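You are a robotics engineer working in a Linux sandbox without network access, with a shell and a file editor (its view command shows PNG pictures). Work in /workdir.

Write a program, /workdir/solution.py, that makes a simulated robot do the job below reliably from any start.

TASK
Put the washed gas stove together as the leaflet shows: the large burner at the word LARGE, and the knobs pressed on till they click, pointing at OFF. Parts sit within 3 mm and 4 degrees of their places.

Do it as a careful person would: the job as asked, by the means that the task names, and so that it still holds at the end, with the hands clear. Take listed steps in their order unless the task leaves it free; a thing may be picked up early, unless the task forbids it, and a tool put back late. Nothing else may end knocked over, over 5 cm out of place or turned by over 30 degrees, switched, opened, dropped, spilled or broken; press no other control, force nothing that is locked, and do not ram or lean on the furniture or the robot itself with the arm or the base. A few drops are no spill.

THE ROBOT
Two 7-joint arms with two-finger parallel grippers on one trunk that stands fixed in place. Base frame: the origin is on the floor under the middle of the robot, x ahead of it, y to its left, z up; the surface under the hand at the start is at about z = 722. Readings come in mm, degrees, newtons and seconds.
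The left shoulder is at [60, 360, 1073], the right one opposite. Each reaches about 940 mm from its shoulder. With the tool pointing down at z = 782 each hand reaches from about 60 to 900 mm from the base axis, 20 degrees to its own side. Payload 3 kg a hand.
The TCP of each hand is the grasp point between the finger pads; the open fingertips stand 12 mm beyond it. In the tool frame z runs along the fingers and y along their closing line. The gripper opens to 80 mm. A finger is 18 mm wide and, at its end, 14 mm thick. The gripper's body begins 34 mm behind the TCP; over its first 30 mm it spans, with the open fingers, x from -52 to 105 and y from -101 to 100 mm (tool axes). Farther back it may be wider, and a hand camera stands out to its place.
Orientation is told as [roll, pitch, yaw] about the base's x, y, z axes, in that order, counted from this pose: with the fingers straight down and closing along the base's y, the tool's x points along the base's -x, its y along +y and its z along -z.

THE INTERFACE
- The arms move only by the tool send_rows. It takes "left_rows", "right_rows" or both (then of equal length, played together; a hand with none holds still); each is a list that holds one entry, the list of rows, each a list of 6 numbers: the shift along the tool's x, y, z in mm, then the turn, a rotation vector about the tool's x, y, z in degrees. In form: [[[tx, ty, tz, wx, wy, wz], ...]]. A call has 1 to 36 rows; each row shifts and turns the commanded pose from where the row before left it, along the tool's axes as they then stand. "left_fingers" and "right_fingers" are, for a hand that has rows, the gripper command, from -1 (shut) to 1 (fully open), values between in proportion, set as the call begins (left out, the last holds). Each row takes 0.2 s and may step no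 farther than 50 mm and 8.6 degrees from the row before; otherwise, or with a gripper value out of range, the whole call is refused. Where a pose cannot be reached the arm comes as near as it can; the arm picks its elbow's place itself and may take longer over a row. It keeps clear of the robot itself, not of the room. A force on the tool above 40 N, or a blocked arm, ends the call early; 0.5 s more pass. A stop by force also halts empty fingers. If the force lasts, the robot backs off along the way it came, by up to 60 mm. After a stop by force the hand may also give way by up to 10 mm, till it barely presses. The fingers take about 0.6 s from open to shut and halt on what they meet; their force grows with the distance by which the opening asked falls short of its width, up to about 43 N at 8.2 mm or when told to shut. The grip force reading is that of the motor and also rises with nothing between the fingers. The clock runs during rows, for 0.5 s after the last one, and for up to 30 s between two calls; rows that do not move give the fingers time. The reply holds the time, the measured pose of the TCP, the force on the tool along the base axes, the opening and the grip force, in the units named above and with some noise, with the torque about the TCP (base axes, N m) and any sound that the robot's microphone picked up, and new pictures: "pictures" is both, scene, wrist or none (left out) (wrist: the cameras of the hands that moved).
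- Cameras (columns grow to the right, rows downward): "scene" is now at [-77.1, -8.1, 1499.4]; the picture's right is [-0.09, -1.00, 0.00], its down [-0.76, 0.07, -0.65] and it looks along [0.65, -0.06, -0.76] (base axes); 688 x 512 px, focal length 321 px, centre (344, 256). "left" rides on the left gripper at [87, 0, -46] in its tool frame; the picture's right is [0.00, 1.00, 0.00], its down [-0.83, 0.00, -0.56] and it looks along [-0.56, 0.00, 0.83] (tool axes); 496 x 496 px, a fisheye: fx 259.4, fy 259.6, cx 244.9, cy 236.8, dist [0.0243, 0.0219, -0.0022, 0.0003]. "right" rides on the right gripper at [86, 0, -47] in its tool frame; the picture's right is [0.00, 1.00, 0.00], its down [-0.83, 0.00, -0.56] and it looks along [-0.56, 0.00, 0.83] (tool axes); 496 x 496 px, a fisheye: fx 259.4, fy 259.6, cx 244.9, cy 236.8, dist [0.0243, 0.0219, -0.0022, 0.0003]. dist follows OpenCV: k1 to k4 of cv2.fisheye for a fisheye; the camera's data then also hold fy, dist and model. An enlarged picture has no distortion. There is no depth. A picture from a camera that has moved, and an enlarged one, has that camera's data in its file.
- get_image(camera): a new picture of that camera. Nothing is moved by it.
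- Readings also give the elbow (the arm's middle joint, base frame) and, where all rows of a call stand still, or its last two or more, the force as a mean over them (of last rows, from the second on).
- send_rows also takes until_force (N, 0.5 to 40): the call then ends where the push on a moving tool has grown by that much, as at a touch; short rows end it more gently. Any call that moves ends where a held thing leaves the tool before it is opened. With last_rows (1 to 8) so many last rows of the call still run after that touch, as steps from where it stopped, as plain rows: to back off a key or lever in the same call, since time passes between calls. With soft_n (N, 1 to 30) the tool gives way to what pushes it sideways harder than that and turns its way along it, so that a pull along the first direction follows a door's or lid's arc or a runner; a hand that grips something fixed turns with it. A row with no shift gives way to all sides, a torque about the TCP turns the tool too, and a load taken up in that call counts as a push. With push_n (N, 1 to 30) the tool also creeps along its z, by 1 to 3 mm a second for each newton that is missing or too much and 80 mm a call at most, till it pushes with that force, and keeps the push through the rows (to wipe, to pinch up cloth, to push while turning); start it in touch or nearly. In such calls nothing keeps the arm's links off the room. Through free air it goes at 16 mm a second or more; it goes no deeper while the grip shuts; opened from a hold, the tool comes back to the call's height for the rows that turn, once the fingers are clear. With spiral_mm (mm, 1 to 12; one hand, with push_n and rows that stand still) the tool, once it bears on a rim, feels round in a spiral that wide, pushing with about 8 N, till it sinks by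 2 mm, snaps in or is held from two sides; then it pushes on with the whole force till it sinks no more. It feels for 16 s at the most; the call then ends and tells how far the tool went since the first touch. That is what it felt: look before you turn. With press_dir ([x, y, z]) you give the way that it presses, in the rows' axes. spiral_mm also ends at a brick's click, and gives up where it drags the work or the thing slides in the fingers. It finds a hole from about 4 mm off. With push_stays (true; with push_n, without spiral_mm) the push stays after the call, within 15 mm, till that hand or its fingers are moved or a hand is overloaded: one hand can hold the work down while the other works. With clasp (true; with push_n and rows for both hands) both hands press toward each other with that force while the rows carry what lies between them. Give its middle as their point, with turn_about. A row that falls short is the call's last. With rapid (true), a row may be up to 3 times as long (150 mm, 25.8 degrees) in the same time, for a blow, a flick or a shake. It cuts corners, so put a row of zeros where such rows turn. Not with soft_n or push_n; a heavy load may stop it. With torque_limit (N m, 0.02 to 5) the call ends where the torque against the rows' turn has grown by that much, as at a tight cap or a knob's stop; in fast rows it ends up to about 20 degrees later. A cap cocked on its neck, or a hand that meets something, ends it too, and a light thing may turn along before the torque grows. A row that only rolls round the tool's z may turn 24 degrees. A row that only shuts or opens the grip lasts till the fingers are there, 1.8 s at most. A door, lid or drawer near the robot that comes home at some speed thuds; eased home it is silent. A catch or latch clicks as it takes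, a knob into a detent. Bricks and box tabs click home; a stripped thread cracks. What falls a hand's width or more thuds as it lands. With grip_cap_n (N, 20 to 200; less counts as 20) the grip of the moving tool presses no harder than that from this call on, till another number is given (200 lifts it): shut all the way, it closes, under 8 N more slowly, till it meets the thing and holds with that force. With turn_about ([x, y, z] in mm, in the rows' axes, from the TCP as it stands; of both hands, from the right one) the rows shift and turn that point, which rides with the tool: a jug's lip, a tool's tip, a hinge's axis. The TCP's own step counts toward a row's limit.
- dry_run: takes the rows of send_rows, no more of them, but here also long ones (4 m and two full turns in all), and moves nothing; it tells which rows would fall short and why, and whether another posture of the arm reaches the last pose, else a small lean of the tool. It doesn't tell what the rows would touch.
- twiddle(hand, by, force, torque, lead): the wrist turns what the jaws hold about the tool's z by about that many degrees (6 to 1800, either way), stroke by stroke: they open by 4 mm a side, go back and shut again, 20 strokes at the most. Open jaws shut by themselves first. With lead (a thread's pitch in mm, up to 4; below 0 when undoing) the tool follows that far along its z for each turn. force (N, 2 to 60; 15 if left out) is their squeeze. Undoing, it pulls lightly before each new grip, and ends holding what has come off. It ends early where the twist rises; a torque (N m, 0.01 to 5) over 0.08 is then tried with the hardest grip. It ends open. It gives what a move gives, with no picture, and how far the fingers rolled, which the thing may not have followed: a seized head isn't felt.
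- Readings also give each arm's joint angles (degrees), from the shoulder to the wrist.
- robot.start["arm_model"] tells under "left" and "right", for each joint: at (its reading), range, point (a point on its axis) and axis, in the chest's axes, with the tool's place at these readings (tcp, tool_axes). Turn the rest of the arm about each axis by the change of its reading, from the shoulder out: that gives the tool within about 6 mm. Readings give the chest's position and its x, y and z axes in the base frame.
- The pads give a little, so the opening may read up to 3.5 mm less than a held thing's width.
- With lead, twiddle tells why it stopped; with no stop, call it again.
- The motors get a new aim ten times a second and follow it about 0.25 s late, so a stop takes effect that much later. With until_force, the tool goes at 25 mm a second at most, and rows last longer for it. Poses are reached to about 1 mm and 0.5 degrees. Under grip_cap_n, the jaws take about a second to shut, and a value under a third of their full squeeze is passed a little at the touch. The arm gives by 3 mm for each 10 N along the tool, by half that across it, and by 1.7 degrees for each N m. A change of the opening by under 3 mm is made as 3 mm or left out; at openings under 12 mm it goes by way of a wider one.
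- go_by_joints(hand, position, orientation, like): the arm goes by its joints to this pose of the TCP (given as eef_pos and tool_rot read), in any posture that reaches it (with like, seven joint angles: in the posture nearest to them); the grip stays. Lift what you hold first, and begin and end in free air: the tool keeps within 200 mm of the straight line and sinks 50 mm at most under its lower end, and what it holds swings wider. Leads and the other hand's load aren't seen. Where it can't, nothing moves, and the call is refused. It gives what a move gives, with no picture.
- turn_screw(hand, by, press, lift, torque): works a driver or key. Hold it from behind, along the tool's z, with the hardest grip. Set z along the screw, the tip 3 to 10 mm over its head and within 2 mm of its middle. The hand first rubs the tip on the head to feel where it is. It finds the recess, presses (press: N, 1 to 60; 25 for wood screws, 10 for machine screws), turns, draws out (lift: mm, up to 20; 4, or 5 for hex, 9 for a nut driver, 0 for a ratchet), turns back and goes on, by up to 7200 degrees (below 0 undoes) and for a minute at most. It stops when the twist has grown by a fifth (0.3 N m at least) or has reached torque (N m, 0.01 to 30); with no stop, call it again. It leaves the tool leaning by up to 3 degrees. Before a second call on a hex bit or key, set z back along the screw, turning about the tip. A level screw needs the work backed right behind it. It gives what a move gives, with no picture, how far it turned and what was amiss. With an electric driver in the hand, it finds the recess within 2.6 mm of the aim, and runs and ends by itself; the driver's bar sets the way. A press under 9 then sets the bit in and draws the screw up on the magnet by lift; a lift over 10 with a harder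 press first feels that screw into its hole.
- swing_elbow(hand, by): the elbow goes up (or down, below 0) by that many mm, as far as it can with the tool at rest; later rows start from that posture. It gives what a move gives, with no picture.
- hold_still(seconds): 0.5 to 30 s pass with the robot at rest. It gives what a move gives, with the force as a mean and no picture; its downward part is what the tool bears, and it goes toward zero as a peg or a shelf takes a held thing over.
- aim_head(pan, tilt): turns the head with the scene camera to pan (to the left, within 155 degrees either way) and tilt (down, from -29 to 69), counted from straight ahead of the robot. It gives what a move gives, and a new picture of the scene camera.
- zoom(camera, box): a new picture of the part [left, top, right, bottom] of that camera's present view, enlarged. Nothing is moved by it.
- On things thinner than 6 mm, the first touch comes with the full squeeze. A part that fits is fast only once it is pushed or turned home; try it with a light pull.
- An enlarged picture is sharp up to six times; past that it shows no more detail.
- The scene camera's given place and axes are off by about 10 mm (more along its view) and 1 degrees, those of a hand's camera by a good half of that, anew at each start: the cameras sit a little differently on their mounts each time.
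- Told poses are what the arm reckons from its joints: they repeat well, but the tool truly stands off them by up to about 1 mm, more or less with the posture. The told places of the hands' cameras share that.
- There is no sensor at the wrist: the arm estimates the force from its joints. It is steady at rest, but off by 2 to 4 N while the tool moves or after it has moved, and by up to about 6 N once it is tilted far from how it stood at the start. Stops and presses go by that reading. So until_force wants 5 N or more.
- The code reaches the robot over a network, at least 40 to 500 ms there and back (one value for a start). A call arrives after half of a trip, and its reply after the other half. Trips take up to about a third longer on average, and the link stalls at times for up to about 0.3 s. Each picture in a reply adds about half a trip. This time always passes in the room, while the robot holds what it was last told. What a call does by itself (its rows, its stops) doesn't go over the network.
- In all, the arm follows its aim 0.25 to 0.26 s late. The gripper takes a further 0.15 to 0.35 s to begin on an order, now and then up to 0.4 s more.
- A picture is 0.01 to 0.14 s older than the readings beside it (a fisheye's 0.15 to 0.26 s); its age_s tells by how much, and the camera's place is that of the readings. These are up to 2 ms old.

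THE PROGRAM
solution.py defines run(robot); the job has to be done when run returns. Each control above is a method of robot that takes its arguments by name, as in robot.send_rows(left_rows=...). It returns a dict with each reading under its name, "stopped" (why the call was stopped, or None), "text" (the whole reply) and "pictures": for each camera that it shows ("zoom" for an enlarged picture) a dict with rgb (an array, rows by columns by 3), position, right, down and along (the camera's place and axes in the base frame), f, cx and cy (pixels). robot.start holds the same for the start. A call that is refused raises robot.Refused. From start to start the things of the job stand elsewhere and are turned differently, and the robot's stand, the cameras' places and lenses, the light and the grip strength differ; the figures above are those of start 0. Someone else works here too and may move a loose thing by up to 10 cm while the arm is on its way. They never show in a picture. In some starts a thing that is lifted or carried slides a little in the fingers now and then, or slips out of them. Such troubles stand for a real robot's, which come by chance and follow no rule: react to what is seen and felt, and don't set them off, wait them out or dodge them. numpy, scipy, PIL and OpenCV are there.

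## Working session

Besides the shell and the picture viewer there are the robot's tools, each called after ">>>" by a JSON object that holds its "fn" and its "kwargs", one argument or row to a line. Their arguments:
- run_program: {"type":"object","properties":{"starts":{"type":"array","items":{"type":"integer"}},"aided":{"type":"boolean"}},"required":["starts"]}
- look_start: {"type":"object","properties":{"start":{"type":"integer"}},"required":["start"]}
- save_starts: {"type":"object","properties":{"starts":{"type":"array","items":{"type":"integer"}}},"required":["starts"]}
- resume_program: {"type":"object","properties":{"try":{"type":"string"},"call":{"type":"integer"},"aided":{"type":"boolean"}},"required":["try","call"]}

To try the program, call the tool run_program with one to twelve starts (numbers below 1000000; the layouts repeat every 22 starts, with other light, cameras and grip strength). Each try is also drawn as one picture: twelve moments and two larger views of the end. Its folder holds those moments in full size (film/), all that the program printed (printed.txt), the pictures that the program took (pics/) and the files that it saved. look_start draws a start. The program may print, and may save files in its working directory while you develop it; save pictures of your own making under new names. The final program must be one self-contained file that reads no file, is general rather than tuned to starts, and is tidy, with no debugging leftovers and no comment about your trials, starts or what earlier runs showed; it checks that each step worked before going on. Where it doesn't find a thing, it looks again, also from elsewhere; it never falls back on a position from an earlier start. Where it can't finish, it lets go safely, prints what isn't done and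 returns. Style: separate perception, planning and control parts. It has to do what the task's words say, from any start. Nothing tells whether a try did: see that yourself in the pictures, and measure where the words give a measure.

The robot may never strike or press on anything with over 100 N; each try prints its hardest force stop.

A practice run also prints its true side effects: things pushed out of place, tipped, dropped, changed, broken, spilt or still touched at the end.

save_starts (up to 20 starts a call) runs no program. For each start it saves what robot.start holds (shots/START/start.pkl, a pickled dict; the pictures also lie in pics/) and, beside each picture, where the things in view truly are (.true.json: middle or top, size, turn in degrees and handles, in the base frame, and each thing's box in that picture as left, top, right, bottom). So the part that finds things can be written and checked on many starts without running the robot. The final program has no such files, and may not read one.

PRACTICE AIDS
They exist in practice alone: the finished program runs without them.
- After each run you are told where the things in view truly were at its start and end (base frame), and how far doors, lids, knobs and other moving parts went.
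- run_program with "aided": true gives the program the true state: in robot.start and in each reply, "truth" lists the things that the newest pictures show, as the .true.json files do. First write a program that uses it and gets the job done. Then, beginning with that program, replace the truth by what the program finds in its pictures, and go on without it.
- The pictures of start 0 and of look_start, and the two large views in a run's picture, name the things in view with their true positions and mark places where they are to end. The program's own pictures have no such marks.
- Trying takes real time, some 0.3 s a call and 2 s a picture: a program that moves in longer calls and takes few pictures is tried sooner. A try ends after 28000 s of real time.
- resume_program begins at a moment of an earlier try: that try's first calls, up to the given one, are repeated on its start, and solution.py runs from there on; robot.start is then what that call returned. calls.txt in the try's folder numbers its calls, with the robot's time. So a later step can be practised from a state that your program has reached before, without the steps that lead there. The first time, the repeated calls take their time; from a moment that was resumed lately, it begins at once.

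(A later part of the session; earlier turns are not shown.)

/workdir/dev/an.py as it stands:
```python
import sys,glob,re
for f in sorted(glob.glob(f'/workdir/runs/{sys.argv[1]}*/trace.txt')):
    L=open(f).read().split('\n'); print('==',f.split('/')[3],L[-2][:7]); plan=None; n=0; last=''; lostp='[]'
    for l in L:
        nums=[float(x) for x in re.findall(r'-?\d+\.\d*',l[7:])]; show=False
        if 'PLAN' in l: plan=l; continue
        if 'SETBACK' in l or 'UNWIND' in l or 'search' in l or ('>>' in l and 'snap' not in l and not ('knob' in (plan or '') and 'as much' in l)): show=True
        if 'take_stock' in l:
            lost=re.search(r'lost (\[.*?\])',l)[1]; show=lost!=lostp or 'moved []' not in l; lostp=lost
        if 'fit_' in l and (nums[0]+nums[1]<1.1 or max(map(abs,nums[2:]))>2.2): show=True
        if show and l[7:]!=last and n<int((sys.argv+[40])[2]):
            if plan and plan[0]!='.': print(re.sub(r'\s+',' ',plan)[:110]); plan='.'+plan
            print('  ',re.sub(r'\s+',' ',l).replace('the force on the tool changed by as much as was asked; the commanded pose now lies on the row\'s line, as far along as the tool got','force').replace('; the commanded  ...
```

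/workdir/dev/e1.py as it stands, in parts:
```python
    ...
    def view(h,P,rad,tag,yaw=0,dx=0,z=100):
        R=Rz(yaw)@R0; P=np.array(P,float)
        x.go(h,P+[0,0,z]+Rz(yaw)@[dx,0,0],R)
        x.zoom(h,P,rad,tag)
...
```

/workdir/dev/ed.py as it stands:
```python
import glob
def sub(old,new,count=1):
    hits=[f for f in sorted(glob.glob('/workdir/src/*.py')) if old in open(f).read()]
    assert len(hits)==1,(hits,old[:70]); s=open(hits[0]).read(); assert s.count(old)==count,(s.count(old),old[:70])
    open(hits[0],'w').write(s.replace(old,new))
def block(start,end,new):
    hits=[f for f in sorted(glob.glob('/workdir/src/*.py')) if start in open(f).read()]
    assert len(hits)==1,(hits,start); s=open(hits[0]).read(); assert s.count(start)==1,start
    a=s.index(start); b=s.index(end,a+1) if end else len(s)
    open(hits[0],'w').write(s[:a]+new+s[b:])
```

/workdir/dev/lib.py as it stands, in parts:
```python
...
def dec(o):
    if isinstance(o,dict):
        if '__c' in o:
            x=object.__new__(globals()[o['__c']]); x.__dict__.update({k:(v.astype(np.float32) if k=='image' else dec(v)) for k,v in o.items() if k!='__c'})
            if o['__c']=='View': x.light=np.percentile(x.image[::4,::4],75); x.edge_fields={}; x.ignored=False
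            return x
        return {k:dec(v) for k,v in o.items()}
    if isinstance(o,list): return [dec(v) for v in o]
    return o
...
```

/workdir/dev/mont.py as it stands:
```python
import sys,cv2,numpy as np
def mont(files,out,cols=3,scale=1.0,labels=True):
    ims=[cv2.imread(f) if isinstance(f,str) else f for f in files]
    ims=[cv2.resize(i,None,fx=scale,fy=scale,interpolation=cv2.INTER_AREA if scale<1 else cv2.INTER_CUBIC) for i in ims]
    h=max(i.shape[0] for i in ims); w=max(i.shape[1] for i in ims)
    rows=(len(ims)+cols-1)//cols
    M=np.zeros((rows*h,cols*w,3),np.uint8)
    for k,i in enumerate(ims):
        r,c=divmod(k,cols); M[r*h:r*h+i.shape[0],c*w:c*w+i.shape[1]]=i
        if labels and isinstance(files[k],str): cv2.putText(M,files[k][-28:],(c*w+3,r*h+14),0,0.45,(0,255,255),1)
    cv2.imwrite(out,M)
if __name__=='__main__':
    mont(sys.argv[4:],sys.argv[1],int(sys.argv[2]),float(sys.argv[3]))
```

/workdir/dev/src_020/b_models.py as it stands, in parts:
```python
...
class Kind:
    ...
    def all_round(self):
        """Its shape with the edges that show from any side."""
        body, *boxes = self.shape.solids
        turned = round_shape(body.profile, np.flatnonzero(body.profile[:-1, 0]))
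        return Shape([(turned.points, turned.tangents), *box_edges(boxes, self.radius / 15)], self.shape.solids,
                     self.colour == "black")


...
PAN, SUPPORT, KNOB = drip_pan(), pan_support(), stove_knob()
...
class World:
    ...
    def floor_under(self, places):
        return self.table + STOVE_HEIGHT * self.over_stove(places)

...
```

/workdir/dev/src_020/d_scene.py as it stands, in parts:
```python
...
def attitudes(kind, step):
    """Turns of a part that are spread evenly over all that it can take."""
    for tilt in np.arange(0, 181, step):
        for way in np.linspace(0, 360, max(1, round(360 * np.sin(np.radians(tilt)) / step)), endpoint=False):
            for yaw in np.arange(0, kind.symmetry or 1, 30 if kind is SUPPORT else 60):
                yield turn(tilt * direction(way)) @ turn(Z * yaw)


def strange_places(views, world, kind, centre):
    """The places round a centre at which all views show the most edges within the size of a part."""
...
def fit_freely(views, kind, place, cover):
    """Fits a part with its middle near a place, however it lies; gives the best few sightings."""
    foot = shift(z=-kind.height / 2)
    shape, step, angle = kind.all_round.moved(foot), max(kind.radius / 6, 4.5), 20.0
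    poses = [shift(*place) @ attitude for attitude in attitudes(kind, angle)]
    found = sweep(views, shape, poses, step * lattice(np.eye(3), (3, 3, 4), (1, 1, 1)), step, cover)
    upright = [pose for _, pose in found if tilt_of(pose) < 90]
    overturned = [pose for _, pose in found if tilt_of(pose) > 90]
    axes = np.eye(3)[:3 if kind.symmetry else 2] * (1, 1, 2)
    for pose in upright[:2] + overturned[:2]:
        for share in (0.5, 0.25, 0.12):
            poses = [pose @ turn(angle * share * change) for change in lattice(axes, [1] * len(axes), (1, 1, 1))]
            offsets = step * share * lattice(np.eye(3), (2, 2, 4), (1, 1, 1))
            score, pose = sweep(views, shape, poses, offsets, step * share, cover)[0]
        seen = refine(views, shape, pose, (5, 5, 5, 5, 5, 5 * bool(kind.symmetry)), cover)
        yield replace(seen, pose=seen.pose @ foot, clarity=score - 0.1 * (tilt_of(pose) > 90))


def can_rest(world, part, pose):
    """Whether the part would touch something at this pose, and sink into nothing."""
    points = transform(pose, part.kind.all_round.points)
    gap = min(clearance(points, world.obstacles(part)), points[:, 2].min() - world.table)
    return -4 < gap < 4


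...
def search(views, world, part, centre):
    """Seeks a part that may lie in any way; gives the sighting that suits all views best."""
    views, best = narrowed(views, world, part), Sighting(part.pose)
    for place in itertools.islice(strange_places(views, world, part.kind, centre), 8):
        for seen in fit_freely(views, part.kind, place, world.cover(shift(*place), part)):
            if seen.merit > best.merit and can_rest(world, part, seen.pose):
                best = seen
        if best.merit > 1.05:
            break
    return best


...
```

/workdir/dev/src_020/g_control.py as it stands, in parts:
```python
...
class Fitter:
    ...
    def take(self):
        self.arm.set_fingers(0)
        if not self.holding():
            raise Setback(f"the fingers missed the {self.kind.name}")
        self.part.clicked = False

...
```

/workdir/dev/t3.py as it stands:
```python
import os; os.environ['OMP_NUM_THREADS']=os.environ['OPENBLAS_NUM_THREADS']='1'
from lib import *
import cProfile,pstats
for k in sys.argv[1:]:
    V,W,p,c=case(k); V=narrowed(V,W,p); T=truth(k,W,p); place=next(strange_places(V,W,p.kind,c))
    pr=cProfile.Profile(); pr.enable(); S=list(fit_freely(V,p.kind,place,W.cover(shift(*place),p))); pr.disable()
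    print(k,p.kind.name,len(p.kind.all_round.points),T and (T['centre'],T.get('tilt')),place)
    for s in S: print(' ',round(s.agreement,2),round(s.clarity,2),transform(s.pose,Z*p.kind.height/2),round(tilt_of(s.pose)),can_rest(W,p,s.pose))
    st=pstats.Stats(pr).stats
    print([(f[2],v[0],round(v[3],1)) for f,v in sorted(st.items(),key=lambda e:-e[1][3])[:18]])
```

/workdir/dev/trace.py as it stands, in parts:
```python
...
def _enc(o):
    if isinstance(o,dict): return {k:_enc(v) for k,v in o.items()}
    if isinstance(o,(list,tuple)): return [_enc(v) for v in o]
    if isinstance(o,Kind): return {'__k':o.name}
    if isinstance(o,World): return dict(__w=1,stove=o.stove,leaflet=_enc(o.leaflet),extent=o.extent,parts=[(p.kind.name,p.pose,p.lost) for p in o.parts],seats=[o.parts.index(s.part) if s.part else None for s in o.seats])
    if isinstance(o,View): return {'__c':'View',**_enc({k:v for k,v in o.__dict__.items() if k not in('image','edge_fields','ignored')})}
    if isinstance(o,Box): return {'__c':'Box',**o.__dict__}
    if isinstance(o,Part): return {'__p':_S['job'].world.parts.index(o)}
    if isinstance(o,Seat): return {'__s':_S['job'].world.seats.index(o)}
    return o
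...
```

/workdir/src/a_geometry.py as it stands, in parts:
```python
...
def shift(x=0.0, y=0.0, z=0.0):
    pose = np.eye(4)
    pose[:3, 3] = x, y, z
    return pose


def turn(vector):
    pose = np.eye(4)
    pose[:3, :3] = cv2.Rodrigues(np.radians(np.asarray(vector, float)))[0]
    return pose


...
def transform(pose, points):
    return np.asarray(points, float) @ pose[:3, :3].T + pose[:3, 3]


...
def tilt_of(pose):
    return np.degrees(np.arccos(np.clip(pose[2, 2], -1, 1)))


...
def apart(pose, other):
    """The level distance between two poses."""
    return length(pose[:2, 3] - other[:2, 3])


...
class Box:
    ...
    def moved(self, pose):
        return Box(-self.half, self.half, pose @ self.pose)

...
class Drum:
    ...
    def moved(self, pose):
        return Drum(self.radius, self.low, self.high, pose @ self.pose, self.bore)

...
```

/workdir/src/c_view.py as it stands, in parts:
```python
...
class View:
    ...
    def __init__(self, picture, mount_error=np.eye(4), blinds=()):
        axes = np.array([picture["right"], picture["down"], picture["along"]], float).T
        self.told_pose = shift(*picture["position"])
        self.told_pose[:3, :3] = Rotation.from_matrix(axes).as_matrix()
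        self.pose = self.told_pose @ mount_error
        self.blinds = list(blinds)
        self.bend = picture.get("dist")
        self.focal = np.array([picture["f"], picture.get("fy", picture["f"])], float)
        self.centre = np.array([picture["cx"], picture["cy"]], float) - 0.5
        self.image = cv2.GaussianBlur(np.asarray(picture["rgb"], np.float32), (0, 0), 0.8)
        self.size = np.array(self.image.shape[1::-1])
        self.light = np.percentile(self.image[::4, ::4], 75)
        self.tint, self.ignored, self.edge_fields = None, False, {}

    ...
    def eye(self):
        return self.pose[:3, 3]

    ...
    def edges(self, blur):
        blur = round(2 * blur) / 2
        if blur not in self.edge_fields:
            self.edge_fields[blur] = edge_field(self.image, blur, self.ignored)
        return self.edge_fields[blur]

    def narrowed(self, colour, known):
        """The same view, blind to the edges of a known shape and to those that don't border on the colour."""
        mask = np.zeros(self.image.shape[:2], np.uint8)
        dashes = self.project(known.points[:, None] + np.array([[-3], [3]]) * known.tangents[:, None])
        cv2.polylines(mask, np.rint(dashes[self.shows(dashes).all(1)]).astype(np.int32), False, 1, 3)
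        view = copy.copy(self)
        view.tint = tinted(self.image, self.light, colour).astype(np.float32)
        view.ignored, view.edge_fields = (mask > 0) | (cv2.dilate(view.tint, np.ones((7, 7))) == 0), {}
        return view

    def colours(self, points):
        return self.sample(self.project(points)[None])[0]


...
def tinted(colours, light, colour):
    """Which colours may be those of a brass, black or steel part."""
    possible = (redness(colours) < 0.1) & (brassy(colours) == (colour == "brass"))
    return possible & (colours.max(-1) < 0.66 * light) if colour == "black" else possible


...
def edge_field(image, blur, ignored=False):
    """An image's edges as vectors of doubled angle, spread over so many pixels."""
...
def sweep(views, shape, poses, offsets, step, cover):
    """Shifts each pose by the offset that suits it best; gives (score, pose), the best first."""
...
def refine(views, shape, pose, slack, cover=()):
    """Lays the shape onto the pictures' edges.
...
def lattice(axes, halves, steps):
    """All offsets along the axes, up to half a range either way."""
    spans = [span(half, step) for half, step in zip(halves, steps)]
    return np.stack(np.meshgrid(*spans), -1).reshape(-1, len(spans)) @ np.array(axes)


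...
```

```bash
cd /workdir/dev && cat > p10.py <<'E'
from ed import *
sub("self.tint, self.ignored, self.edge_fields = None, False, {}","self.tint, self.heed, self.edge_fields = None, 1.0, {}")
sub("edge_field(self.image, blur, self.ignored)","edge_field(self.image, blur, self.heed)")
sub('''        view.tint = tinted(self.image, self.light, colour).astype(np.float32)
        view.ignored, view.edge_fields = (mask > 0) | (cv2.dilate(view.tint, np.ones((7, 7))) == 0), {}
''','''        view.tint = tinted(self.image, self.light, colour).astype(np.float32)
        view.heed, view.edge_fields = (mask == 0) * cv2.dilate(view.tint, np.ones((7, 7))), {}
''')
sub('''    """Which colours may be those of a brass, black or steel part."""''','''    """How well the colours suit a brass, black or steel part, from 0 to 1."""')
sub('''    return possible & (colours.max(-1) < 0.66 * light) if colour == "black" else possible''',
'''    return possible * np.clip(2.8 - 4 * colours.max(-1) / light, 0, 1) if colour == "black" else possible''')
sub("def edge_field(image, blur, ignored=False):","def edge_field(image, blur, heed=1.0):")
sub('''    thin &= np.logical_not(ignored)
''','')
sub("(thin / (xx + yy + grain ** 2))","(heed * thin / (xx + yy + grain ** 2))")
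sub("np.arange(0, kind.symmetry or 1, 30 if kind is SUPPORT else 60)","np.arange(0, min(kind.symmetry, 180) or 1, 22.5 if kind is SUPPORT else 45)")
sub('''    """Turns of a part that are spread evenly over all that it can take."""''','''    """Turns of a part that are spread evenly over all that its outline can tell apart."""''')
block('def fit_freely(','def can_rest(','''def fit_freely(views, world, part, place):
    """Fits a part with its middle near a place, however it lies; gives the best few sightings."""
    kind, cover = part.kind, world.cover(shift(*place), part)
    foot = shift(z=-kind.height / 2)
    shape, step, angle = kind.all_round.moved(foot), max(kind.radius / 7, 4.5), 20.0
    poses = [shift(*place[:2], max(place[2], world.floor_under(place) + 15 - (shape.points @ attitude[2, :3]).min()))
             @ attitude for attitude in attitudes(kind, angle)]
    found = sweep(views, shape, poses, lattice(np.eye(3), (3 * step, 3 * step, 18), [step] * 3), step, cover)
    upright = [pose for _, pose in found if tilt_of(pose) < 90]
    overturned = [pose for _, pose in found if tilt_of(pose) > 90]
    axes = np.eye(3)[:3 if kind.symmetry else 2]
    for pose in upright[:3] + overturned[:2]:
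        for share in (0.5, 0.25, 0.12):
            poses = [pose @ turn(angle * share * change) for change in lattice(axes, [1] * len(axes), (1, 1, 1))]
            offsets = step * share * lattice(np.eye(3), (2, 2, 4), (1, 1, 1))
            score, pose = sweep(views, shape, poses, offsets, step * share, cover)[0]
        seen = refine(views, shape, pose, (5, 5, 5, 5, 5, 5 * bool(kind.symmetry)), cover)
        yield replace(seen, pose=seen.pose @ foot, clarity=score - 0.1 * (tilt_of(pose) > 90))


def by_its_mark(views, pose):
    """A knob's pose, turned about if its white mark lies at the other end."""
    return max(pose, pose @ turn(180 * Z),
               key=lambda one: sum(view.colours(transform(one, [(9, 0, KNOB.height)])).sum() for view in views))


''')
sub("fit_freely(views, part.kind, place, world.cover(shift(*place), part))","fit_freely(views, world, part, place)")
sub('''            break
    return best
''','''            break
    return replace(best, pose=by_its_mark(views, best.pose)) if part.kind is KNOB else best
''')
sub("strange_places(views, world, part.kind, centre), 8)","strange_places(views, world, part.kind, centre), 7)")
E
python p10.py; sed -i 's/x.ignored=False/x.heed=1.0/' lib.py; sed -i "s/'edge_fields','ignored'/'edge_fields','heed','tint'/" trace.py; sed -i 's/fit_freely(V,p.kind,place,W.cover(shift(\*place),p))/fit_freely(V,W,p,place)/; /pstats.Stats/d; /st.items/d' t3.py; python t3.py 20_3:87 20_3:114 20_10:100 20_10:77 20_3:83 20_10:93 20_3:80
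```

```text
  File "/workdir/dev/p10.py", line 50
    ''')
    ^
SyntaxError: unterminated triple-quoted string literal (detected at line 51)
Traceback (most recent call last):
  File "/workdir/dev/t3.py", line 6, in <module>
    pr=cProfile.Profile(); pr.enable(); S=list(fit_freely(V,W,p,place)); pr.disable()
                                          ~~~~^^^^^^^^^^^^^^^^^^^^^^^^^
  File "<string>", line 950, in fit_freely
AttributeError: 'World' object has no attribute 'height'
```

```bash
cd /workdir/dev && python - <<'E'
s=open('p10.py').read()
s=s.replace("""else possible''',
'''""","""else possible
''',
'''""").replace("""if colour == "black" else possible''')""","""if colour == "black" else possible
''')""")
import ast
for n in range(1,52):
    try: ast.parse('\n'.join(s.split('\n')[:n])); last=n
    except SyntaxError as e: pass
print(last); print('\n'.join(s.split('\n')[last-2:last+8]))
E
```

```text
8
        view.heed, view.edge_fields = (mask == 0) * cv2.dilate(view.tint, np.ones((7, 7))), {}
''')
sub('''    """Which colours may be those of a brass, black or steel part."""''','''    """How well the colours suit a brass, black or steel part, from 0 to 1."""')
sub('''    return possible & (colours.max(-1) < 0.66 * light) if colour == "black" else possible
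''',
'''    return possible * np.clip(2.8 - 4 * colours.max(-1) / light, 0, 1) if colour == "black" else possible
''')
sub("def edge_field(image, blur, ignored=False):","def edge_field(image, blur, heed=1.0):")
sub('''    thin &= np.logical_not(ignored)
''','')
```

```bash
cd /workdir/dev && sed -i "s/from 0 to 1.\"\"\"')/from 0 to 1.\"\"\"''')/" p10.py && python p10.py && python t3.py 20_3:87 20_3:114 20_10:100 20_10:77 20_3:83 20_10:93 20_3:80
```

```text
20_3:87 pan support 470 None [ 505.4  -232.51  817.98]
  0.77 0.54 [ 505.96 -229.65  839.6 ] 4 True
  0.77 0.54 [ 505.97 -229.65  839.61] 4 True
  0.77 0.52 [ 505.97 -229.65  839.6 ] 4 True
  0.36 0.01 [ 505.13 -235.94  822.91] 125 False
  0.31 0.03 [ 499.76 -220.06  861.52] 118 False
20_3:114 knob 284 None [ 358.93 -488.92  742.98]
  0.56 0.56 [ 360.14 -495.25  744.91] 8 True
  0.65 0.57 [ 359.93 -496.65  743.07] 20 False
  0.69 0.58 [ 360.74 -485.33  748.96] 69 True
  0.95 0.72 [ 363.17 -491.25  740.4 ] 124 True
  0.95 0.72 [ 363.16 -491.3   740.26] 124 True
20_10:100 knob 284 None [ 418.18 -501.94  735.46]
  0.67 0.58 [ 418.97 -497.47  738.61] 58 False
  0.66 0.61 [ 413.27 -496.73  746.73] 41 True
  0.63 0.61 [ 413.65 -497.42  747.11] 36 True
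  0.67 0.57 [ 422.42 -505.86  728.74] 147 False
  0.65 0.57 [ 420.96 -505.93  729.15] 151 False
20_10:77 pan support 470 None [459.75 -74.56 810.46]
  0.32 0.18 [451.32 -64.67 839.53] 10 True
  0.32 0.19 [448.4  -77.24 841.82] 5 False
  0.32 0.21 [447.83 -77.22 841.82] 5 True
  0.23 0.02 [453.85 -73.89 841.89] 127 False
  0.27 0.01 [453.43 -86.76 829.1 ] 125 False
20_3:83 pan support 470 None [585.73 -81.2  817.98]
  0.4 0.22 [576.9  -83.6  852.64] 7 False
  0.42 0.22 [579.79 -86.68 849.01] 6 True
  0.4 0.22 [578.33 -84.11 852.73] 6 False
  0.33 0.03 [576.5  -44.52 864.48] 132 True
  0.31 -0.0 [551.74 -87.04 875.25] 96 False
20_10:93 pan support 470 None [206.78  75.09 735.46]
  0.39 0.38 [169.19  52.67 812.39] 60 False
  0.38 0.38 [168.41  53.33 811.12] 60 False
  0.38 0.37 [168.84  48.63 812.07] 59 False
  0.36 0.12 [220.48  95.73 766.51] 136 False
  0.39 0.11 [221.3   52.21 775.27] 122 False
20_3:80 pan support 470 None [ 800.   -530.29  742.98]
  0.88 0.77 [ 802.24 -531.07  758.46] 0 True
  0.88 0.76 [ 802.25 -531.07  758.46] 0 True
  0.88 0.67 [ 802.24 -531.07  758.46] 0 True
  0.33 0.06 [ 790.79 -522.83  783.58] 111 False
  0.35 0.08 [ 799.51 -529.38  763.01] 123 False
```

```bash
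cd /workdir && cat src/*.py dev/trace.py > solution.py && cd dev && (nohup python t2.py 20 > t2.out 2>&1 &) ; sleep 5; echo started
```

```text
started
```

>>> {"fn": "run_program", "kwargs": {
  "starts": [3,5,6,7,8,9,10],
  "aided": true
}}

```text
start 3: the program ran to its end; ended at 727 s after 376 calls; force stops 0; side effects: none; picture: runs/021_start3/film.png
truly, at the start (base frame, mm): drip pan middle [452.0, 535.0, 735.0], turned -179.0 degrees; large burner base middle [828.0, 109.0, 744.0], turned -14.0 degrees; large flame ring middle [754.0, -195.0, 736.0], turned -160.0 degrees; large burner cap middle [622.0, 464.0, 736.0], turned -29.0 degrees; pan support middle [360.0, -438.0, 759.0], turned -77.0 degrees; drip pan middle [556.0, 336.0, 735.0], turned -7.0 degrees; small burner base middle [787.0, 17.0, 744.0], turned 72.0 degrees; small flame ring middle [794.0, -366.0, 736.0], turned 1.0 degrees; small burner cap middle [419.0, 298.0, 736.0], turned -70.0 degrees; pan support middle [560.0, -466.0, 759.0], turned -100.0 degrees; drip pan middle [902.0, 291.0, 735.0], turned 152.0 degrees; small burner base middle [767.0, -90.0, 744.0], turned -105.0 degrees; small flame ring middle [712.0, -365.0, 736.0], turned -89.0 degrees; small burner cap middle [431.0, 388.0, 736.0], turned -83.0 degrees; pan support middle [802.0, -530.0, 759.0], turned 146.0 degrees; stove knob middle [311.0, -617.0, 742.0], turned 53.0 degrees
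truly, at the end (base frame, mm): drip pan middle [589.0, -80.0, 807.0], turned 114.0 degrees; large burner base middle [527.0, 119.0, 818.0], turned -21.0 degrees; large flame ring middle [528.0, 119.0, 838.0], turned 99.0 degrees; large burner cap middle [528.0, 119.0, 847.0], turned -76.0 degrees; pan support middle [588.0, -79.0, 834.0], turned -7.0 degrees; drip pan middle [528.0, 118.0, 807.0], turned -34.0 degrees; small burner base middle [481.0, -259.0, 818.0], turned 44.0 degrees; small flame ring middle [481.0, -260.0, 838.0], turned 13.0 degrees; small burner cap middle [481.0, -261.0, 847.0], turned -118.0 degrees; pan support middle [528.0, 118.0, 834.0], turned -7.0 degrees; drip pan middle [481.0, -259.0, 807.0], turned 106.0 degrees; small burner base middle [588.0, -80.0, 818.0], turned -171.0 degrees; small flame ring middle [589.0, -80.0, 838.0], turned -176.0 degrees; small burner cap middle [589.0, -80.0, 847.0], turned -130.0 degrees; pan support middle [481.0, -258.0, 834.0], turned 173.0 degrees; stove knob middle [421.0, 6.0, 816.0], turned -97.0 degrees
The stove is put together.

start 5: the program ran to its end; ended at 757 s after 351 calls; force stops 2, the hardest at 40 N; side effects: none; picture: runs/021_start5/film.png
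truly, at the start (base frame, mm): drip pan middle [387.0, 386.0, 719.0], turned -84.0 degrees; large burner base middle [752.0, 250.0, 728.0], turned 94.0 degrees; large flame ring middle [747.0, -92.0, 720.0], turned -104.0 degrees; large burner cap middle [587.0, 551.0, 720.0], turned -44.0 degrees; pan support middle [381.0, -459.0, 743.0], turned -168.0 degrees; drip pan middle [578.0, 375.0, 719.0], turned 170.0 degrees; small burner base middle [773.0, 153.0, 728.0], turned -113.0 degrees; small flame ring middle [759.0, -230.0, 720.0], turned -91.0 degrees; small burner cap middle [437.0, 521.0, 720.0], turned -123.0 degrees; pan support middle [607.0, -455.0, 743.0], turned -80.0 degrees; drip pan middle [877.0, 394.0, 719.0], turned -82.0 degrees; small burner base middle [782.0, 53.0, 728.0], turned -67.0 degrees; small flame ring middle [820.0, -499.0, 720.0], turned -148.0 degrees; small burner cap middle [337.0, 561.0, 720.0], turned 114.0 degrees; pan support middle [906.0, -355.0, 743.0], turned -12.0 degrees; stove knob middle [342.0, -666.0, 726.0], turned -142.0 degrees
truly, at the end (base frame, mm): drip pan middle [473.0, -214.0, 791.0], turned -144.0 degrees; large burner base middle [478.0, 166.0, 802.0], turned 74.0 degrees; large flame ring middle [479.0, 166.0, 822.0], turned -106.0 degrees; large burner cap middle [479.0, 167.0, 831.0], turned -85.0 degrees; pan support middle [562.0, -26.0, 818.0], turned -91.0 degrees; drip pan middle [478.0, 167.0, 791.0], turned 150.0 degrees; small burner base middle [472.0, -214.0, 802.0], turned -155.0 degrees; small flame ring middle [560.0, -25.0, 822.0], turned -72.0 degrees; small burner cap middle [560.0, -26.0, 831.0], turned 176.0 degrees; pan support middle [473.0, -214.0, 818.0], turned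 -90.0 degrees; drip pan middle [561.0, -26.0, 791.0], turned -123.0 degrees; small burner base middle [560.0, -25.0, 802.0], turned -127.0 degrees; small flame ring middle [472.0, -214.0, 822.0], turned -109.0 degrees; small burner cap middle [472.0, -214.0, 831.0], turned 13.0 degrees; pan support middle [906.0, -355.0, 743.0], turned -12.0 degrees; stove knob middle [382.0, -88.0, 800.0], turned -91.0 degrees
Setback: no part of this step is within reach.
Setback: no part of this step is within reach.
Setback: no part of this step is within reach.
Setback: no part of this step is within reach.
Setback: no part of this step is within reach.
Setback: no part of this step is within reach.
Setback: no part of this step is within reach.
Setback: no part of this step is within reach.
Setback: no part of this step is within reach.
Setback: no part of this step is within reach.
Not done: the pan support at the left burner.

start 6: the program ran to its end; ended at 869 s after 461 calls; force stops 0; side effects: none; picture: runs/021_start6/film.png
truly, at the start (base frame, mm): drip pan middle [492.0, 426.0, 725.0], turned -74.0 degrees; large burner base middle [792.0, 251.0, 734.0], turned -91.0 degrees; large flame ring middle [782.0, -63.0, 726.0], turned -89.0 degrees; large burner cap middle [381.0, 609.0, 726.0], turned 6.0 degrees; pan support middle [411.0, -424.0, 749.0], turned -83.0 degrees; drip pan middle [693.0, 411.0, 725.0], turned -84.0 degrees; small burner base middle [759.0, 173.0, 734.0], turned 4.0 degrees; small flame ring middle [783.0, -153.0, 726.0], turned -74.0 degrees; small burner cap middle [508.0, 588.0, 726.0], turned 98.0 degrees; pan support middle [602.0, -389.0, 749.0], turned -92.0 degrees; drip pan middle [928.0, 416.0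, 725.0], turned -158.0 degrees; small burner base middle [785.0, 62.0, 734.0], turned -149.0 degrees; small flame ring middle [763.0, -247.0, 726.0], turned -45.0 degrees; small burner cap middle [690.0, 557.0, 726.0], turned 96.0 degrees; pan support middle [825.0, -423.0, 749.0], turned 88.0 degrees; stove knob middle [369.0, -564.0, 732.0], turned 144.0 degrees
truly, at the end (base frame, mm): drip pan middle [503.0, -181.0, 797.0], turned -129.0 degrees; large burner base middle [507.0, 199.0, 808.0], turned -111.0 degrees; large flame ring middle [507.0, 199.0, 828.0], turned -69.0 degrees; large burner cap middle [507.0, 199.0, 837.0], turned -13.0 degrees; pan support middle [506.0, 199.0, 824.0], turned -1.0 degrees; drip pan middle [589.0, 9.0, 797.0], turned -124.0 degrees; small burner base middle [504.0, -181.0, 808.0], turned 65.0 degrees; small flame ring middle [504.0, -181.0, 828.0], turned -92.0 degrees; small burner cap middle [590.0, 9.0, 837.0], turned 42.0 degrees; pan support middle [504.0, -181.0, 824.0], turned -91.0 degrees; drip pan middle [506.0, 199.0, 797.0], turned 31.0 degrees; small burner base middle [590.0, 9.0, 808.0], turned 171.0 degrees; small flame ring middle [591.0, 9.0, 828.0], turned -85.0 degrees; small burner cap middle [505.0, -182.0, 837.0], turned -1.0 degrees; pan support middle [590.0, 9.0, 824.0], turned 89.0 degrees; stove knob middle [414.0, 75.0, 806.0], turned -90.0 degrees
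Setback: the drip pan wouldn't go into its place.
The small burner cap doesn't seem to sit in its place at the right burner.
Setback: the fingers missed the small burner cap.
The stove is put together.

start 7: the program ran to its end; ended at 856 s after 407 calls; force stops 0; side effects: none; picture: runs/021_start7/film.png
truly, at the start (base frame, mm): drip pan middle [423.0, 490.0, 718.0], turned -88.0 degrees; large burner base middle [826.0, 409.0, 727.0], turned -65.0 degrees; large flame ring middle [811.0, 83.0, 719.0], turned -81.0 degrees; large burner cap middle [526.0, 743.0, 719.0], turned 85.0 degrees; pan support middle [455.0, -270.0, 742.0], turned -99.0 degrees; drip pan middle [632.0, 543.0, 718.0], turned -89.0 degrees; small burner base middle [780.0, 260.0, 727.0], turned 99.0 degrees; small flame ring middle [838.0, -96.0, 719.0], turned -79.0 degrees; small burner cap middle [610.0, 688.0, 719.0], turned -19.0 degrees; pan support middle [682.0, -304.0, 742.0], turned -87.0 degrees; drip pan middle [867.0, 609.0, 718.0], turned -54.0 degrees; small burner base middle [803.0, 173.0, 727.0], turned -87.0 degrees; small flame ring middle [822.0, -202.0, 719.0], turned 0.0 degrees; small burner cap middle [398.0, 675.0, 719.0], turned 153.0 degrees; pan support middle [933.0, -326.0, 742.0], turned 81.0 degrees; stove knob middle [476.0, -458.0, 725.0], turned 13.0 degrees
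truly, at the end (base frame, mm): drip pan middle [532.0, 307.0, 790.0], turned -106.0 degrees; large burner base middle [532.0, 307.0, 801.0], turned -82.0 degrees; large flame ring middle [532.0, 308.0, 821.0], turned -58.0 degrees; large burner cap middle [532.0, 308.0, 830.0], turned 47.0 degrees; pan support middle [626.0, 122.0, 817.0], turned -87.0 degrees; drip pan middle [625.0, 121.0, 790.0], turned -127.0 degrees; small burner base middle [547.0, -72.0, 801.0], turned -178.0 degrees; small flame ring middle [623.0, 120.0, 821.0], turned -56.0 degrees; small burner cap middle [547.0, -71.0, 830.0], turned -97.0 degrees; pan support middle [548.0, -72.0, 817.0], turned -87.0 degrees; drip pan middle [548.0, -72.0, 790.0], turned -111.0 degrees; small burner base middle [624.0, 120.0, 801.0], turned -4.0 degrees; small flame ring middle [546.0, -72.0, 821.0], turned 126.0 degrees; small burner cap middle [624.0, 120.0, 830.0], turned 95.0 degrees; pan support middle [531.0, 308.0, 817.0], turned 92.0 degrees; stove knob middle [450.0, 48.0, 799.0], turned -88.0 degrees
Setback: the right arm was stopped (stopped in row 14 (right hand): the held thing left the tool; the commanded pose is now the measured one).
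The stove is put together.

start 8: the program ran to its end; ended at 741 s after 369 calls; force stops 0; side effects: none; picture: runs/021_start8/film.png
truly, at the start (base frame, mm): drip pan middle [333.0, 297.0, 735.0], turned -90.0 degrees; large burner base middle [716.0, 189.0, 745.0], turned -90.0 degrees; large flame ring middle [711.0, -173.0, 737.0], turned -67.0 degrees; large burner cap middle [275.0, 452.0, 737.0], turned -39.0 degrees; pan support middle [370.0, -453.0, 759.0], turned -89.0 degrees; drip pan middle [518.0, 306.0, 735.0], turned -86.0 degrees; small burner base middle [715.0, 53.0, 745.0], turned -63.0 degrees; small flame ring middle [717.0, -269.0, 737.0], turned 166.0 degrees; small burner cap middle [460.0, 449.0, 737.0], turned -121.0 degrees; pan support middle [577.0, -466.0, 759.0], turned -85.0 degrees; drip pan middle [826.0, 336.0, 735.0], turned 16.0 degrees; small burner base middle [718.0, -69.0, 745.0], turned 22.0 degrees; small flame ring middle [725.0, -382.0, 737.0], turned 86.0 degrees; small burner cap middle [644.0, 357.0, 737.0], turned -159.0 degrees; pan support middle [803.0, -544.0, 759.0], turned 40.0 degrees; stove knob middle [375.0, -656.0, 743.0], turned 54.0 degrees
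truly, at the end (base frame, mm): drip pan middle [441.0, 118.0, 807.0], turned 132.0 degrees; large burner base middle [440.0, 118.0, 819.0], turned -46.0 degrees; large flame ring middle [440.0, 118.0, 839.0], turned -145.0 degrees; large burner cap middle [440.0, 118.0, 848.0], turned -97.0 degrees; pan support middle [455.0, -262.0, 834.0], turned -87.0 degrees; drip pan middle [534.0, -68.0, 807.0], turned -124.0 degrees; small burner base middle [455.0, -262.0, 819.0], turned -21.0 degrees; small flame ring middle [534.0, -70.0, 839.0], turned 128.0 degrees; small burner cap middle [534.0, -69.0, 848.0], turned -178.0 degrees; pan support middle [441.0, 119.0, 834.0], turned 2.0 degrees; drip pan middle [455.0, -262.0, 807.0], turned -42.0 degrees; small burner base middle [533.0, -69.0, 819.0], turned -56.0 degrees; small flame ring middle [455.0, -262.0, 839.0], turned 149.0 degrees; small burner cap middle [456.0, -261.0, 848.0], turned 143.0 degrees; pan support middle [534.0, -67.0, 834.0], turned 92.0 degrees; stove knob middle [356.0, -75.0, 817.0], turned -87.0 degrees
The stove is put together.

start 9: the program ran to its end; ended at 708 s after 330 calls; force stops 0; side effects: none; picture: runs/021_start9/film.png
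truly, at the start (base frame, mm): drip pan middle [431.0, 334.0, 723.0], turned 168.0 degrees; large burner base middle [773.0, 116.0, 732.0], turned 99.0 degrees; large flame ring middle [800.0, -111.0, 724.0], turned -95.0 degrees; large burner cap middle [390.0, 541.0, 724.0], turned -69.0 degrees; pan support middle [442.0, -510.0, 747.0], turned -46.0 degrees; drip pan middle [609.0, 540.0, 723.0], turned 106.0 degrees; small burner base middle [855.0, 253.0, 732.0], turned -65.0 degrees; small flame ring middle [787.0, -207.0, 724.0], turned 42.0 degrees; small burner cap middle [711.0, 232.0, 724.0], turned 20.0 degrees; pan support middle [736.0, -436.0, 747.0], turned -177.0 degrees; drip pan middle [744.0, 370.0, 723.0], turned -78.0 degrees; small burner base middle [796.0, -10.0, 732.0], turned -12.0 degrees; small flame ring middle [889.0, -291.0, 724.0], turned -106.0 degrees; small burner cap middle [302.0, 515.0, 724.0], turned 36.0 degrees; pan support middle [913.0, -455.0, 747.0], turned 104.0 degrees; stove knob middle [492.0, -653.0, 730.0], turned 80.0 degrees
truly, at the end (base frame, mm): drip pan middle [595.0, -64.0, 795.0], turned 138.0 degrees; large burner base middle [481.0, 111.0, 806.0], turned 49.0 degrees; large flame ring middle [481.0, 111.0, 826.0], turned -45.0 degrees; large burner cap middle [481.0, 111.0, 835.0], turned -140.0 degrees; pan support middle [481.0, 111.0, 822.0], turned 10.0 degrees; drip pan middle [543.0, -265.0, 795.0], turned 35.0 degrees; small burner base middle [595.0, -64.0, 806.0], turned -97.0 degrees; small flame ring middle [595.0, -65.0, 826.0], turned -69.0 degrees; small burner cap middle [595.0, -65.0, 835.0], turned 10.0 degrees; pan support middle [595.0, -64.0, 822.0], turned -170.0 degrees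; drip pan middle [482.0, 110.0, 795.0], turned -108.0 degrees; small burner base middle [825.0, -26.0, 736.0], turned 0.0 degrees; small flame ring middle [889.0, -291.0, 724.0], turned -106.0 degrees; pan support middle [913.0, -455.0, 747.0], turned 104.0 degrees; stove knob middle [410.0, -28.0, 804.0], turned -80.0 degrees; stove knob middle [421.0, -92.0, 804.0], turned -80.0 degrees
Setback: the right arm was stopped (stopped in row 4 (right hand): the held thing left the tool; the commanded pose is now the measured one).
Setback: no part of this step is within reach.
Setback: no part of this step is within reach.
Setback: no part of this step is within reach.
Setback: no part of this step is within reach.
Setback: no part of this step is within reach.
Setback: no part of this step is within reach.
Setback: no part of this step is within reach.
Setback: no part of this step is within reach.
Setback: no part of this step is within reach.
Not done: the small burner base at the right burner, the small flame ring at the right burner, the small burner cap at the right burner, the pan support at the right burner.

start 10: the program ran to its end; ended at 746 s after 368 calls; force stops 0; side effects: none; picture: runs/021_start10/film.png
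truly, at the start (base frame, mm): drip pan middle [401.0, 516.0, 727.0], turned -96.0 degrees; large burner base middle [600.0, 444.0, 737.0], turned 94.0 degrees; large flame ring middle [717.0, 50.0, 729.0], turned -108.0 degrees; large burner cap middle [391.0, 720.0, 729.0], turned 179.0 degrees; pan support middle [368.0, -276.0, 751.0], turned 173.0 degrees; drip pan middle [649.0, 696.0, 727.0], turned -9.0 degrees; small burner base middle [758.0, 282.0, 737.0], turned 81.0 degrees; small flame ring middle [705.0, -120.0, 729.0], turned 21.0 degrees; small burner cap middle [568.0, 547.0, 729.0], turned -85.0 degrees; pan support middle [545.0, -289.0, 751.0], turned -76.0 degrees; drip pan middle [814.0, 479.0, 727.0], turned -63.0 degrees; small burner base middle [742.0, 137.0, 737.0], turned -96.0 degrees; small flame ring middle [824.0, -199.0, 729.0], turned 87.0 degrees; small burner cap middle [478.0, 643.0, 729.0], turned -1.0 degrees; pan support middle [785.0, -350.0, 751.0], turned -63.0 degrees; stove knob middle [335.0, -386.0, 735.0], turned 95.0 degrees
truly, at the end (base frame, mm): drip pan middle [553.0, 109.0, 799.0], turned -139.0 degrees; large burner base middle [475.0, 303.0, 811.0], turned 12.0 degrees; large flame ring middle [476.0, 303.0, 831.0], turned -11.0 degrees; large burner cap middle [476.0, 302.0, 840.0], turned 116.0 degrees; pan support middle [477.0, 303.0, 826.0], turned -93.0 degrees; drip pan middle [476.0, 303.0, 799.0], turned -51.0 degrees; small burner base middle [553.0, 110.0, 811.0], turned 60.0 degrees; small flame ring middle [460.0, -77.0, 831.0], turned 18.0 degrees; small burner cap middle [553.0, 110.0, 840.0], turned -127.0 degrees; pan support middle [460.0, -77.0, 826.0], turned -92.0 degrees; drip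 pan middle [460.0, -77.0, 799.0], turned -127.0 degrees; small burner base middle [460.0, -77.0, 811.0], turned -39.0 degrees; small flame ring middle [553.0, 110.0, 831.0], turned 124.0 degrees; small burner cap middle [459.0, -76.0, 840.0], turned -83.0 degrees; pan support middle [552.0, 109.0, 826.0], turned -2.0 degrees; stove knob middle [379.0, 182.0, 809.0], turned -92.0 degrees
The stove is put together.
```

```bash
cd /workdir/dev && python an.py 021 18; cat t2.out
```

```text
== 021_start10  745.9 
 232.7 PLAN left small burner base [742.1 136.6 720.1] pitch 0 cost 6 right burner
    254.0 #24 fit_guide 0.51+0.58 [-0.9 0.2 -0.1]
 294.5 PLAN left large flame ring [717.1 49.8 720.1] pitch 0 cost 15 left burner
    302.4 #31 take_stock 3 seen; lost [] moved [('knob', 12)]
 454.0 PLAN left small burner cap [567.7 546.5 720.1] pitch 0 cost 13 middle burner
    478.7 >> stopped in row 10 (left hand): force
 596.6 PLAN right knob [ 555.7 -441.1 720.1] pitch 0 cost 6 middle spindle
    601.5 #76 take_stock 1 seen; lost [] moved [('knob', 9)]
 680.4 PLAN right knob [ 334.9 -387.8 720.1] pitch 10 cost 33 left spindle
    713.3 >> the right tool went since the first touch: [0.1, -0.3, -10.8]
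    713.3 >> stopped in row 10 (right hand): it sank and bears again, or is held from two sides
    745.9 UNWIND right 119.0 0.6 None
== 021_start3  726.8 
 337.8 PLAN right large flame ring [ 754.7 -195.8 727.9] pitch 0 cost 14 left burner
    343.6 #36 take_stock 2 seen; lost [] moved [('large ring', 60)]
 343.6 PLAN right large flame ring [ 754.2 -256. 727.9] pitch 0 cost 15 left burner
    350.0 #37 take_stock 2 seen; lost [] moved [('large ring', 33)]
 468.8 PLAN left small burner cap [419.2 298.9 727.9] pitch 0 cost 12 right burner
    478.8 #59 fit_resting small cap 0.65+0.43 [ 0.3 -0.7 -0.2][-0.1 -0.3 0. ]
    485.8 #61 fit_guide 0.57+0.50 [ 0.6 -1.7 -0.1]
== 021_start5  756.7 
 327.4 PLAN right small flame ring [ 820.1 -498.5 712.1] pitch 0 cost 6 right burner
    356.0 >> stopped in row 8 (right hand): force
 559.1 PLAN right pan support [ 381.7 -459. 712.1] pitch 0 cost 4 middle burner
    588.2 SETBACK no part of this step is within reach
 634.2 PLAN right knob [ 342.8 -666.1 712.1] pitch 0 cost 6 right spindle
    667.5 >> stopped in row 9 (right hand): the force on the tool passed its limit at 40 N (the readings are from after the stop)
    668.6 >> stopped in row 2 (right hand): the force on the tool passed its limit at 40 N (the readings are from after the stop)
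    692.5 UNWIND right 54.7 1.1 None
 692.5 PLAN right knob [ 484.8 -601. 712.1] pitch 0 cost 11 middle spindle
    727.5 >> the right tool went since the first touch: [0.4, 0.4, -10.8]
    727.5 >> stopped in row 10 (right hand): it sank and bears again, or is held from two sides
== 021_start6  869.0 
 101.0 PLAN left drip pan [493.4 425.8 717.7] pitch 0 cost 11 right burner
    106.6 #1 take_stock 4 seen; lost [] moved [('large base', 5)]
 130.8 PLAN left drip pan [692.9 413.5 717.7] pitch 0 cost 11 middle burner
    137.8 #6 take_stock 4 seen; lost [] moved [('large base', 5)]
 162.3 PLAN left drip pan [928.5 418.6 717.7] pitch 33 cost 112 left burner
    206.0 >> left hand out of reach, approached as far as the arm can: row 14 (row 14: joint 6 at its end (1 is at the shoulder); short by 3.0 mm and 0.0 degrees)
    208.2 SETBACK the drip pan wouldn't go into its place
    230.1 UNWIND left 101.1 -1.5 None
    240.1 #19 search drip pan 0.72+0.70 at [493.5 399.6 717.7] from [494.2 399.7 717.7] tilt 0
 240.1 PLAN left drip pan [493.5 399.6 717.7] pitch 0 cost 11 left burner
    250.5 #20 take_stock 2 seen; lost [] moved [('large base', 5)]
 272.3 PLAN left large burner base [801. 251.5 717.7] pitch 0 cost 2 left burner
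    277.2 #25 take_stock 2 seen; lost [] moved [('large base', 9)]
 332.6 PLAN left small burner base [786.9 61.7 717.7] pitch 0 cost 15 middle burner
    337.6 #36 take_stock 5 seen; lost [] moved [('small ring', 7), ('small ring', 6), ('pan support', 11)]
 366.6 PLAN right small flame ring [ 768. -250.4 717.7] pitch 0 cost 8 middle burner
    374.0 #41 take_stock 2 seen; lost [] moved [('small ring', 5)]
 423.5 PLAN right large flame ring [780.5 -63.5 717.7] pitch 0 cost 23 left burner
    444.8 #55 fit_guide 0.86+0.67 [ 3. -0.9 -0.3]
 520.1 PLAN left small burner cap [694.9 559.6 717.7] pitch 0 cost 15 right burner
    524.7 #67 take_stock 1 seen; lost [] moved [('small cap', 7)]
 524.7 PLAN left small burner cap [689.1 556.3 717.7] pitch 0 cost 15 right burner
    544.6 #70 fit_held 0.78+0.41 [1.4 0.1 3.4][ 1.2 -0.3 0. ]
    544.6 #71 fit_guide 0.70+0.64 [-2.3 -0.2 -0.2]
    566.6 #73 fit_resting small cap 0.70+0.78 [ 2.3 -1.4 0.2][-0.5 0.4 -0. ]
    575.6 #74 search small cap 0.77+0.64 at [ 502.3 -183.1 828. ] from [ 502.8 -180.3 828.4] tilt 1
 575.6 PLAN right small burner cap [ 502.3 -183.1 828. ] pitch 0 cost 26 right burner
    590.2 SETBACK the fingers missed the small cap
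    603.7 #76 search small cap 0.81+0.77 at [ 503.8 -182.3 828.2] from [ 502.3 -183.1 828. ] tilt 1
== 021_start7  856.4 
 307.8 PLAN right small flame ring [ 821.4 -200.9 711. ] pitch 0 cost 14 right burner
    328.4 >> stopped in row 14 (right hand): the held thing left the tool
    328.4 SETBACK the right arm was stopped (stopped in row 14 (right hand): the held thing left the tool)
    344.6 #33 search small ring 0.76+0.41 at [593.3 -64. 795.3] from [554.1 -47.7 783. ] tilt 29
 357.4 PLAN left large flame ring [811.1 85.6 711. ] pitch 10 cost 39 left burner
    397.3 UNWIND left 44.7 -1.6 None
 397.3 PLAN left small flame ring [593.3 -64. 795.3] pitch 29 cost 43 right burner
    434.7 UNWIND left 57.6 0.3 None
 660.6 PLAN right pan support [ 802.2 -330.5 711. ] pitch 0 cost 9 left burner
    668.0 #75 take_stock 2 seen; lost [] moved [('pan support', 11)]
 699.0 PLAN right knob [ 541.5 -435.5 711. ] pitch 0 cost 6 left spindle
    723.2 #83 fit_held 0.89+0.76 [1.5 0. 3.4][ 0.1 -0.8 0.1]
 792.2 PLAN right knob [ 476.9 -457.6 711. ] pitch 0 cost 10 right spindle
    856.4 UNWIND right 59.3 0.2 None
== 021_start8  741.2 
 255.6 PLAN left large burner base [716.3 188.6 728.7] pitch 0 cost 5 left burner
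    280.7 >> stopped in row 9 (left hand): force
    287.1 >> the left tool went since the first touch: [-1.8, 1.1, -0.2]
    287.1 >> stopped in row 10 (left hand): it sank and bears again, or is held from two sides
 478.2 PLAN left large burner cap [276.6 451.4 728.7] pitch 24 cost 62 left burner
    526.2 UNWIND left 61.1 0.7 None
 607.9 PLAN right knob [ 573.4 -710.2 728.7] pitch 0 cost 7 right spindle
    630.2 #79 fit_held 0.99+0.73 [ 0. -0.1 -2.3][-0.1 -0.1 -0.1]
    651.4 UNWIND right 124.7 0.9 None
 693.1 PLAN right knob [ 539.3 -590.1 728.7] pitch 0 cost 11 left spindle
    723.0 #89 fit_held 0.88+0.76 [ 1.3 -0.5 -3. ][ 0. -1. 0.1]
    730.8 >> the right tool went since the first touch: [1.0, -0.3, -11.9]
    730.8 >> stopped in row 10 (right hand): it sank and bears again, or is held from two sides
== 021_start9  707.6 
 250.1 PLAN right small burner base [796.3 -10.1 715.7] pitch 10 cost 43 right burner
    271.4 >> stopped in row 4 (right hand): the held thing left the tool
    271.4 SETBACK the right arm was stopped (stopped in row 4 (right hand): the held thing left the tool)
    293.6 #23 search small base 0.54+0.39 at [813.2 -19.9 728. ] from [795.2 -11. 715.7] tilt 59
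 314.6 PLAN left small burner base [855.4 253.3 715.7] pitch 33 cost 107 middle burner
    338.9 #26 fit_held 0.85+0.70 [-3.9 -0.2 0.3][0.8 0.7 0.5]
    349.2 SETBACK no part of this step is within reach
 359.7 PLAN right small flame ring [ 786.3 -209. 715.7] pitch 0 cost 11 middle burner
    369.2 #29 take_stock 5 seen; lost [] moved [('knob', 6)]
 392.9 PLAN right large flame ring [ 800.5 -111.3 715.7] pitch 0 cost 30 left burner
    434.0 UNWIND right 55.9 0.2 None
 498.3 PLAN right pan support [ 735.1 -437.7 715.7] pitch 0 cost 2 middle burner
    504.9 #49 take_stock 5 seen; lost [] moved [('knob', 6)]
 555.7 PLAN right knob [ 762.5 -600.1 715.7] pitch 0 cost 7 right spindle
    600.5 UNWIND right 44.9 1.1 None
 600.5 PLAN right knob [ 492.6 -654.5 715.7] pitch 0 cost 8 left spindle
    605.5 #64 take_stock 3 seen; lost [] moved [('pan support', 8)]
    623.2 #66 fit_held 0.92+0.57 [ 1.1 -0.3 3.5][ 0.2 -0.9 0.4]
 652.4 PLAN right knob [ 613.3 -564.1 715.7] pitch 0 cost 9 middle spindle
    707.6 UNWIND right 55.7 0.6 None
ok 25 of 53 [1.07 1.12 1.15 1.2  1.24 1.28 1.3  1.33 1.34 1.34]
20_10:77 support 0.88+0.68 tilt 180 ? 122s
20_10:82 support 0.83+0.73 tilt 0 ? 87s
20_10:90 support 0.37+0.29 tilt 72 ? 125s
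20_10:93 support 0.67+0.39 tilt 30 ? 42s
20_10:100 knob 0.66+0.61 tilt 41 ? 14s
20_10:103 knob 0.95+0.80 tilt 2 ? 12s
20_10:111 knob 0.52+0.30 tilt 36 ? 90s
20_19:25 base 0.56+0.50 tilt 48 err 78 ttilt 59 d 127 5s
20_19:60 cap 0.81+0.69 tilt 10 err 2 ttilt 2 d 116 5s
20_19:86 knob 0.97+0.80 tilt 2 ? 24s
20_3:67 cap 0.99+0.78 tilt 177 ? 5s
20_3:80 support 0.88+0.76 tilt 0 ? 18s
20_3:83 support 0.80+0.57 tilt 4 ? 36s
20_3:87 support 0.77+0.54 tilt 4 ? 19s
20_3:95 support 0.77+0.56 tilt 4 ? 20s
20_3:100 support 0.75+0.50 tilt 4 ? 22s
20_3:101 support 0.77+0.55 tilt 4 ? 22s
20_3:114 knob 0.95+0.72 tilt 124 ? 15s
20_3:122 knob 0.96+0.73 tilt 124 ? 11s
20_3:125 knob 0.93+0.72 tilt 124 ? 12s
20_3:128 knob 0.95+0.72 tilt 125 ? 16s
20_3:131 knob 0.93+0.71 tilt 124 ? 13s
20_3:134 knob 0.89+0.69 tilt 126 ? 10s
20_3:137 knob 0.94+0.72 tilt 125 ? 12s
20_5:11 pan 0.64+0.09 tilt 36 err 454 ttilt 38 d 138 22s
20_5:14 pan 0.47+0.17 tilt 31 err 402 ttilt 38 d 138 25s
20_5:52 cap 0.83+0.56 tilt 10 err 1 ttilt 0 d 1 5s
20_5:55 cap 0.84+0.56 tilt 11 err 1 ttilt 0 d 1 4s
```

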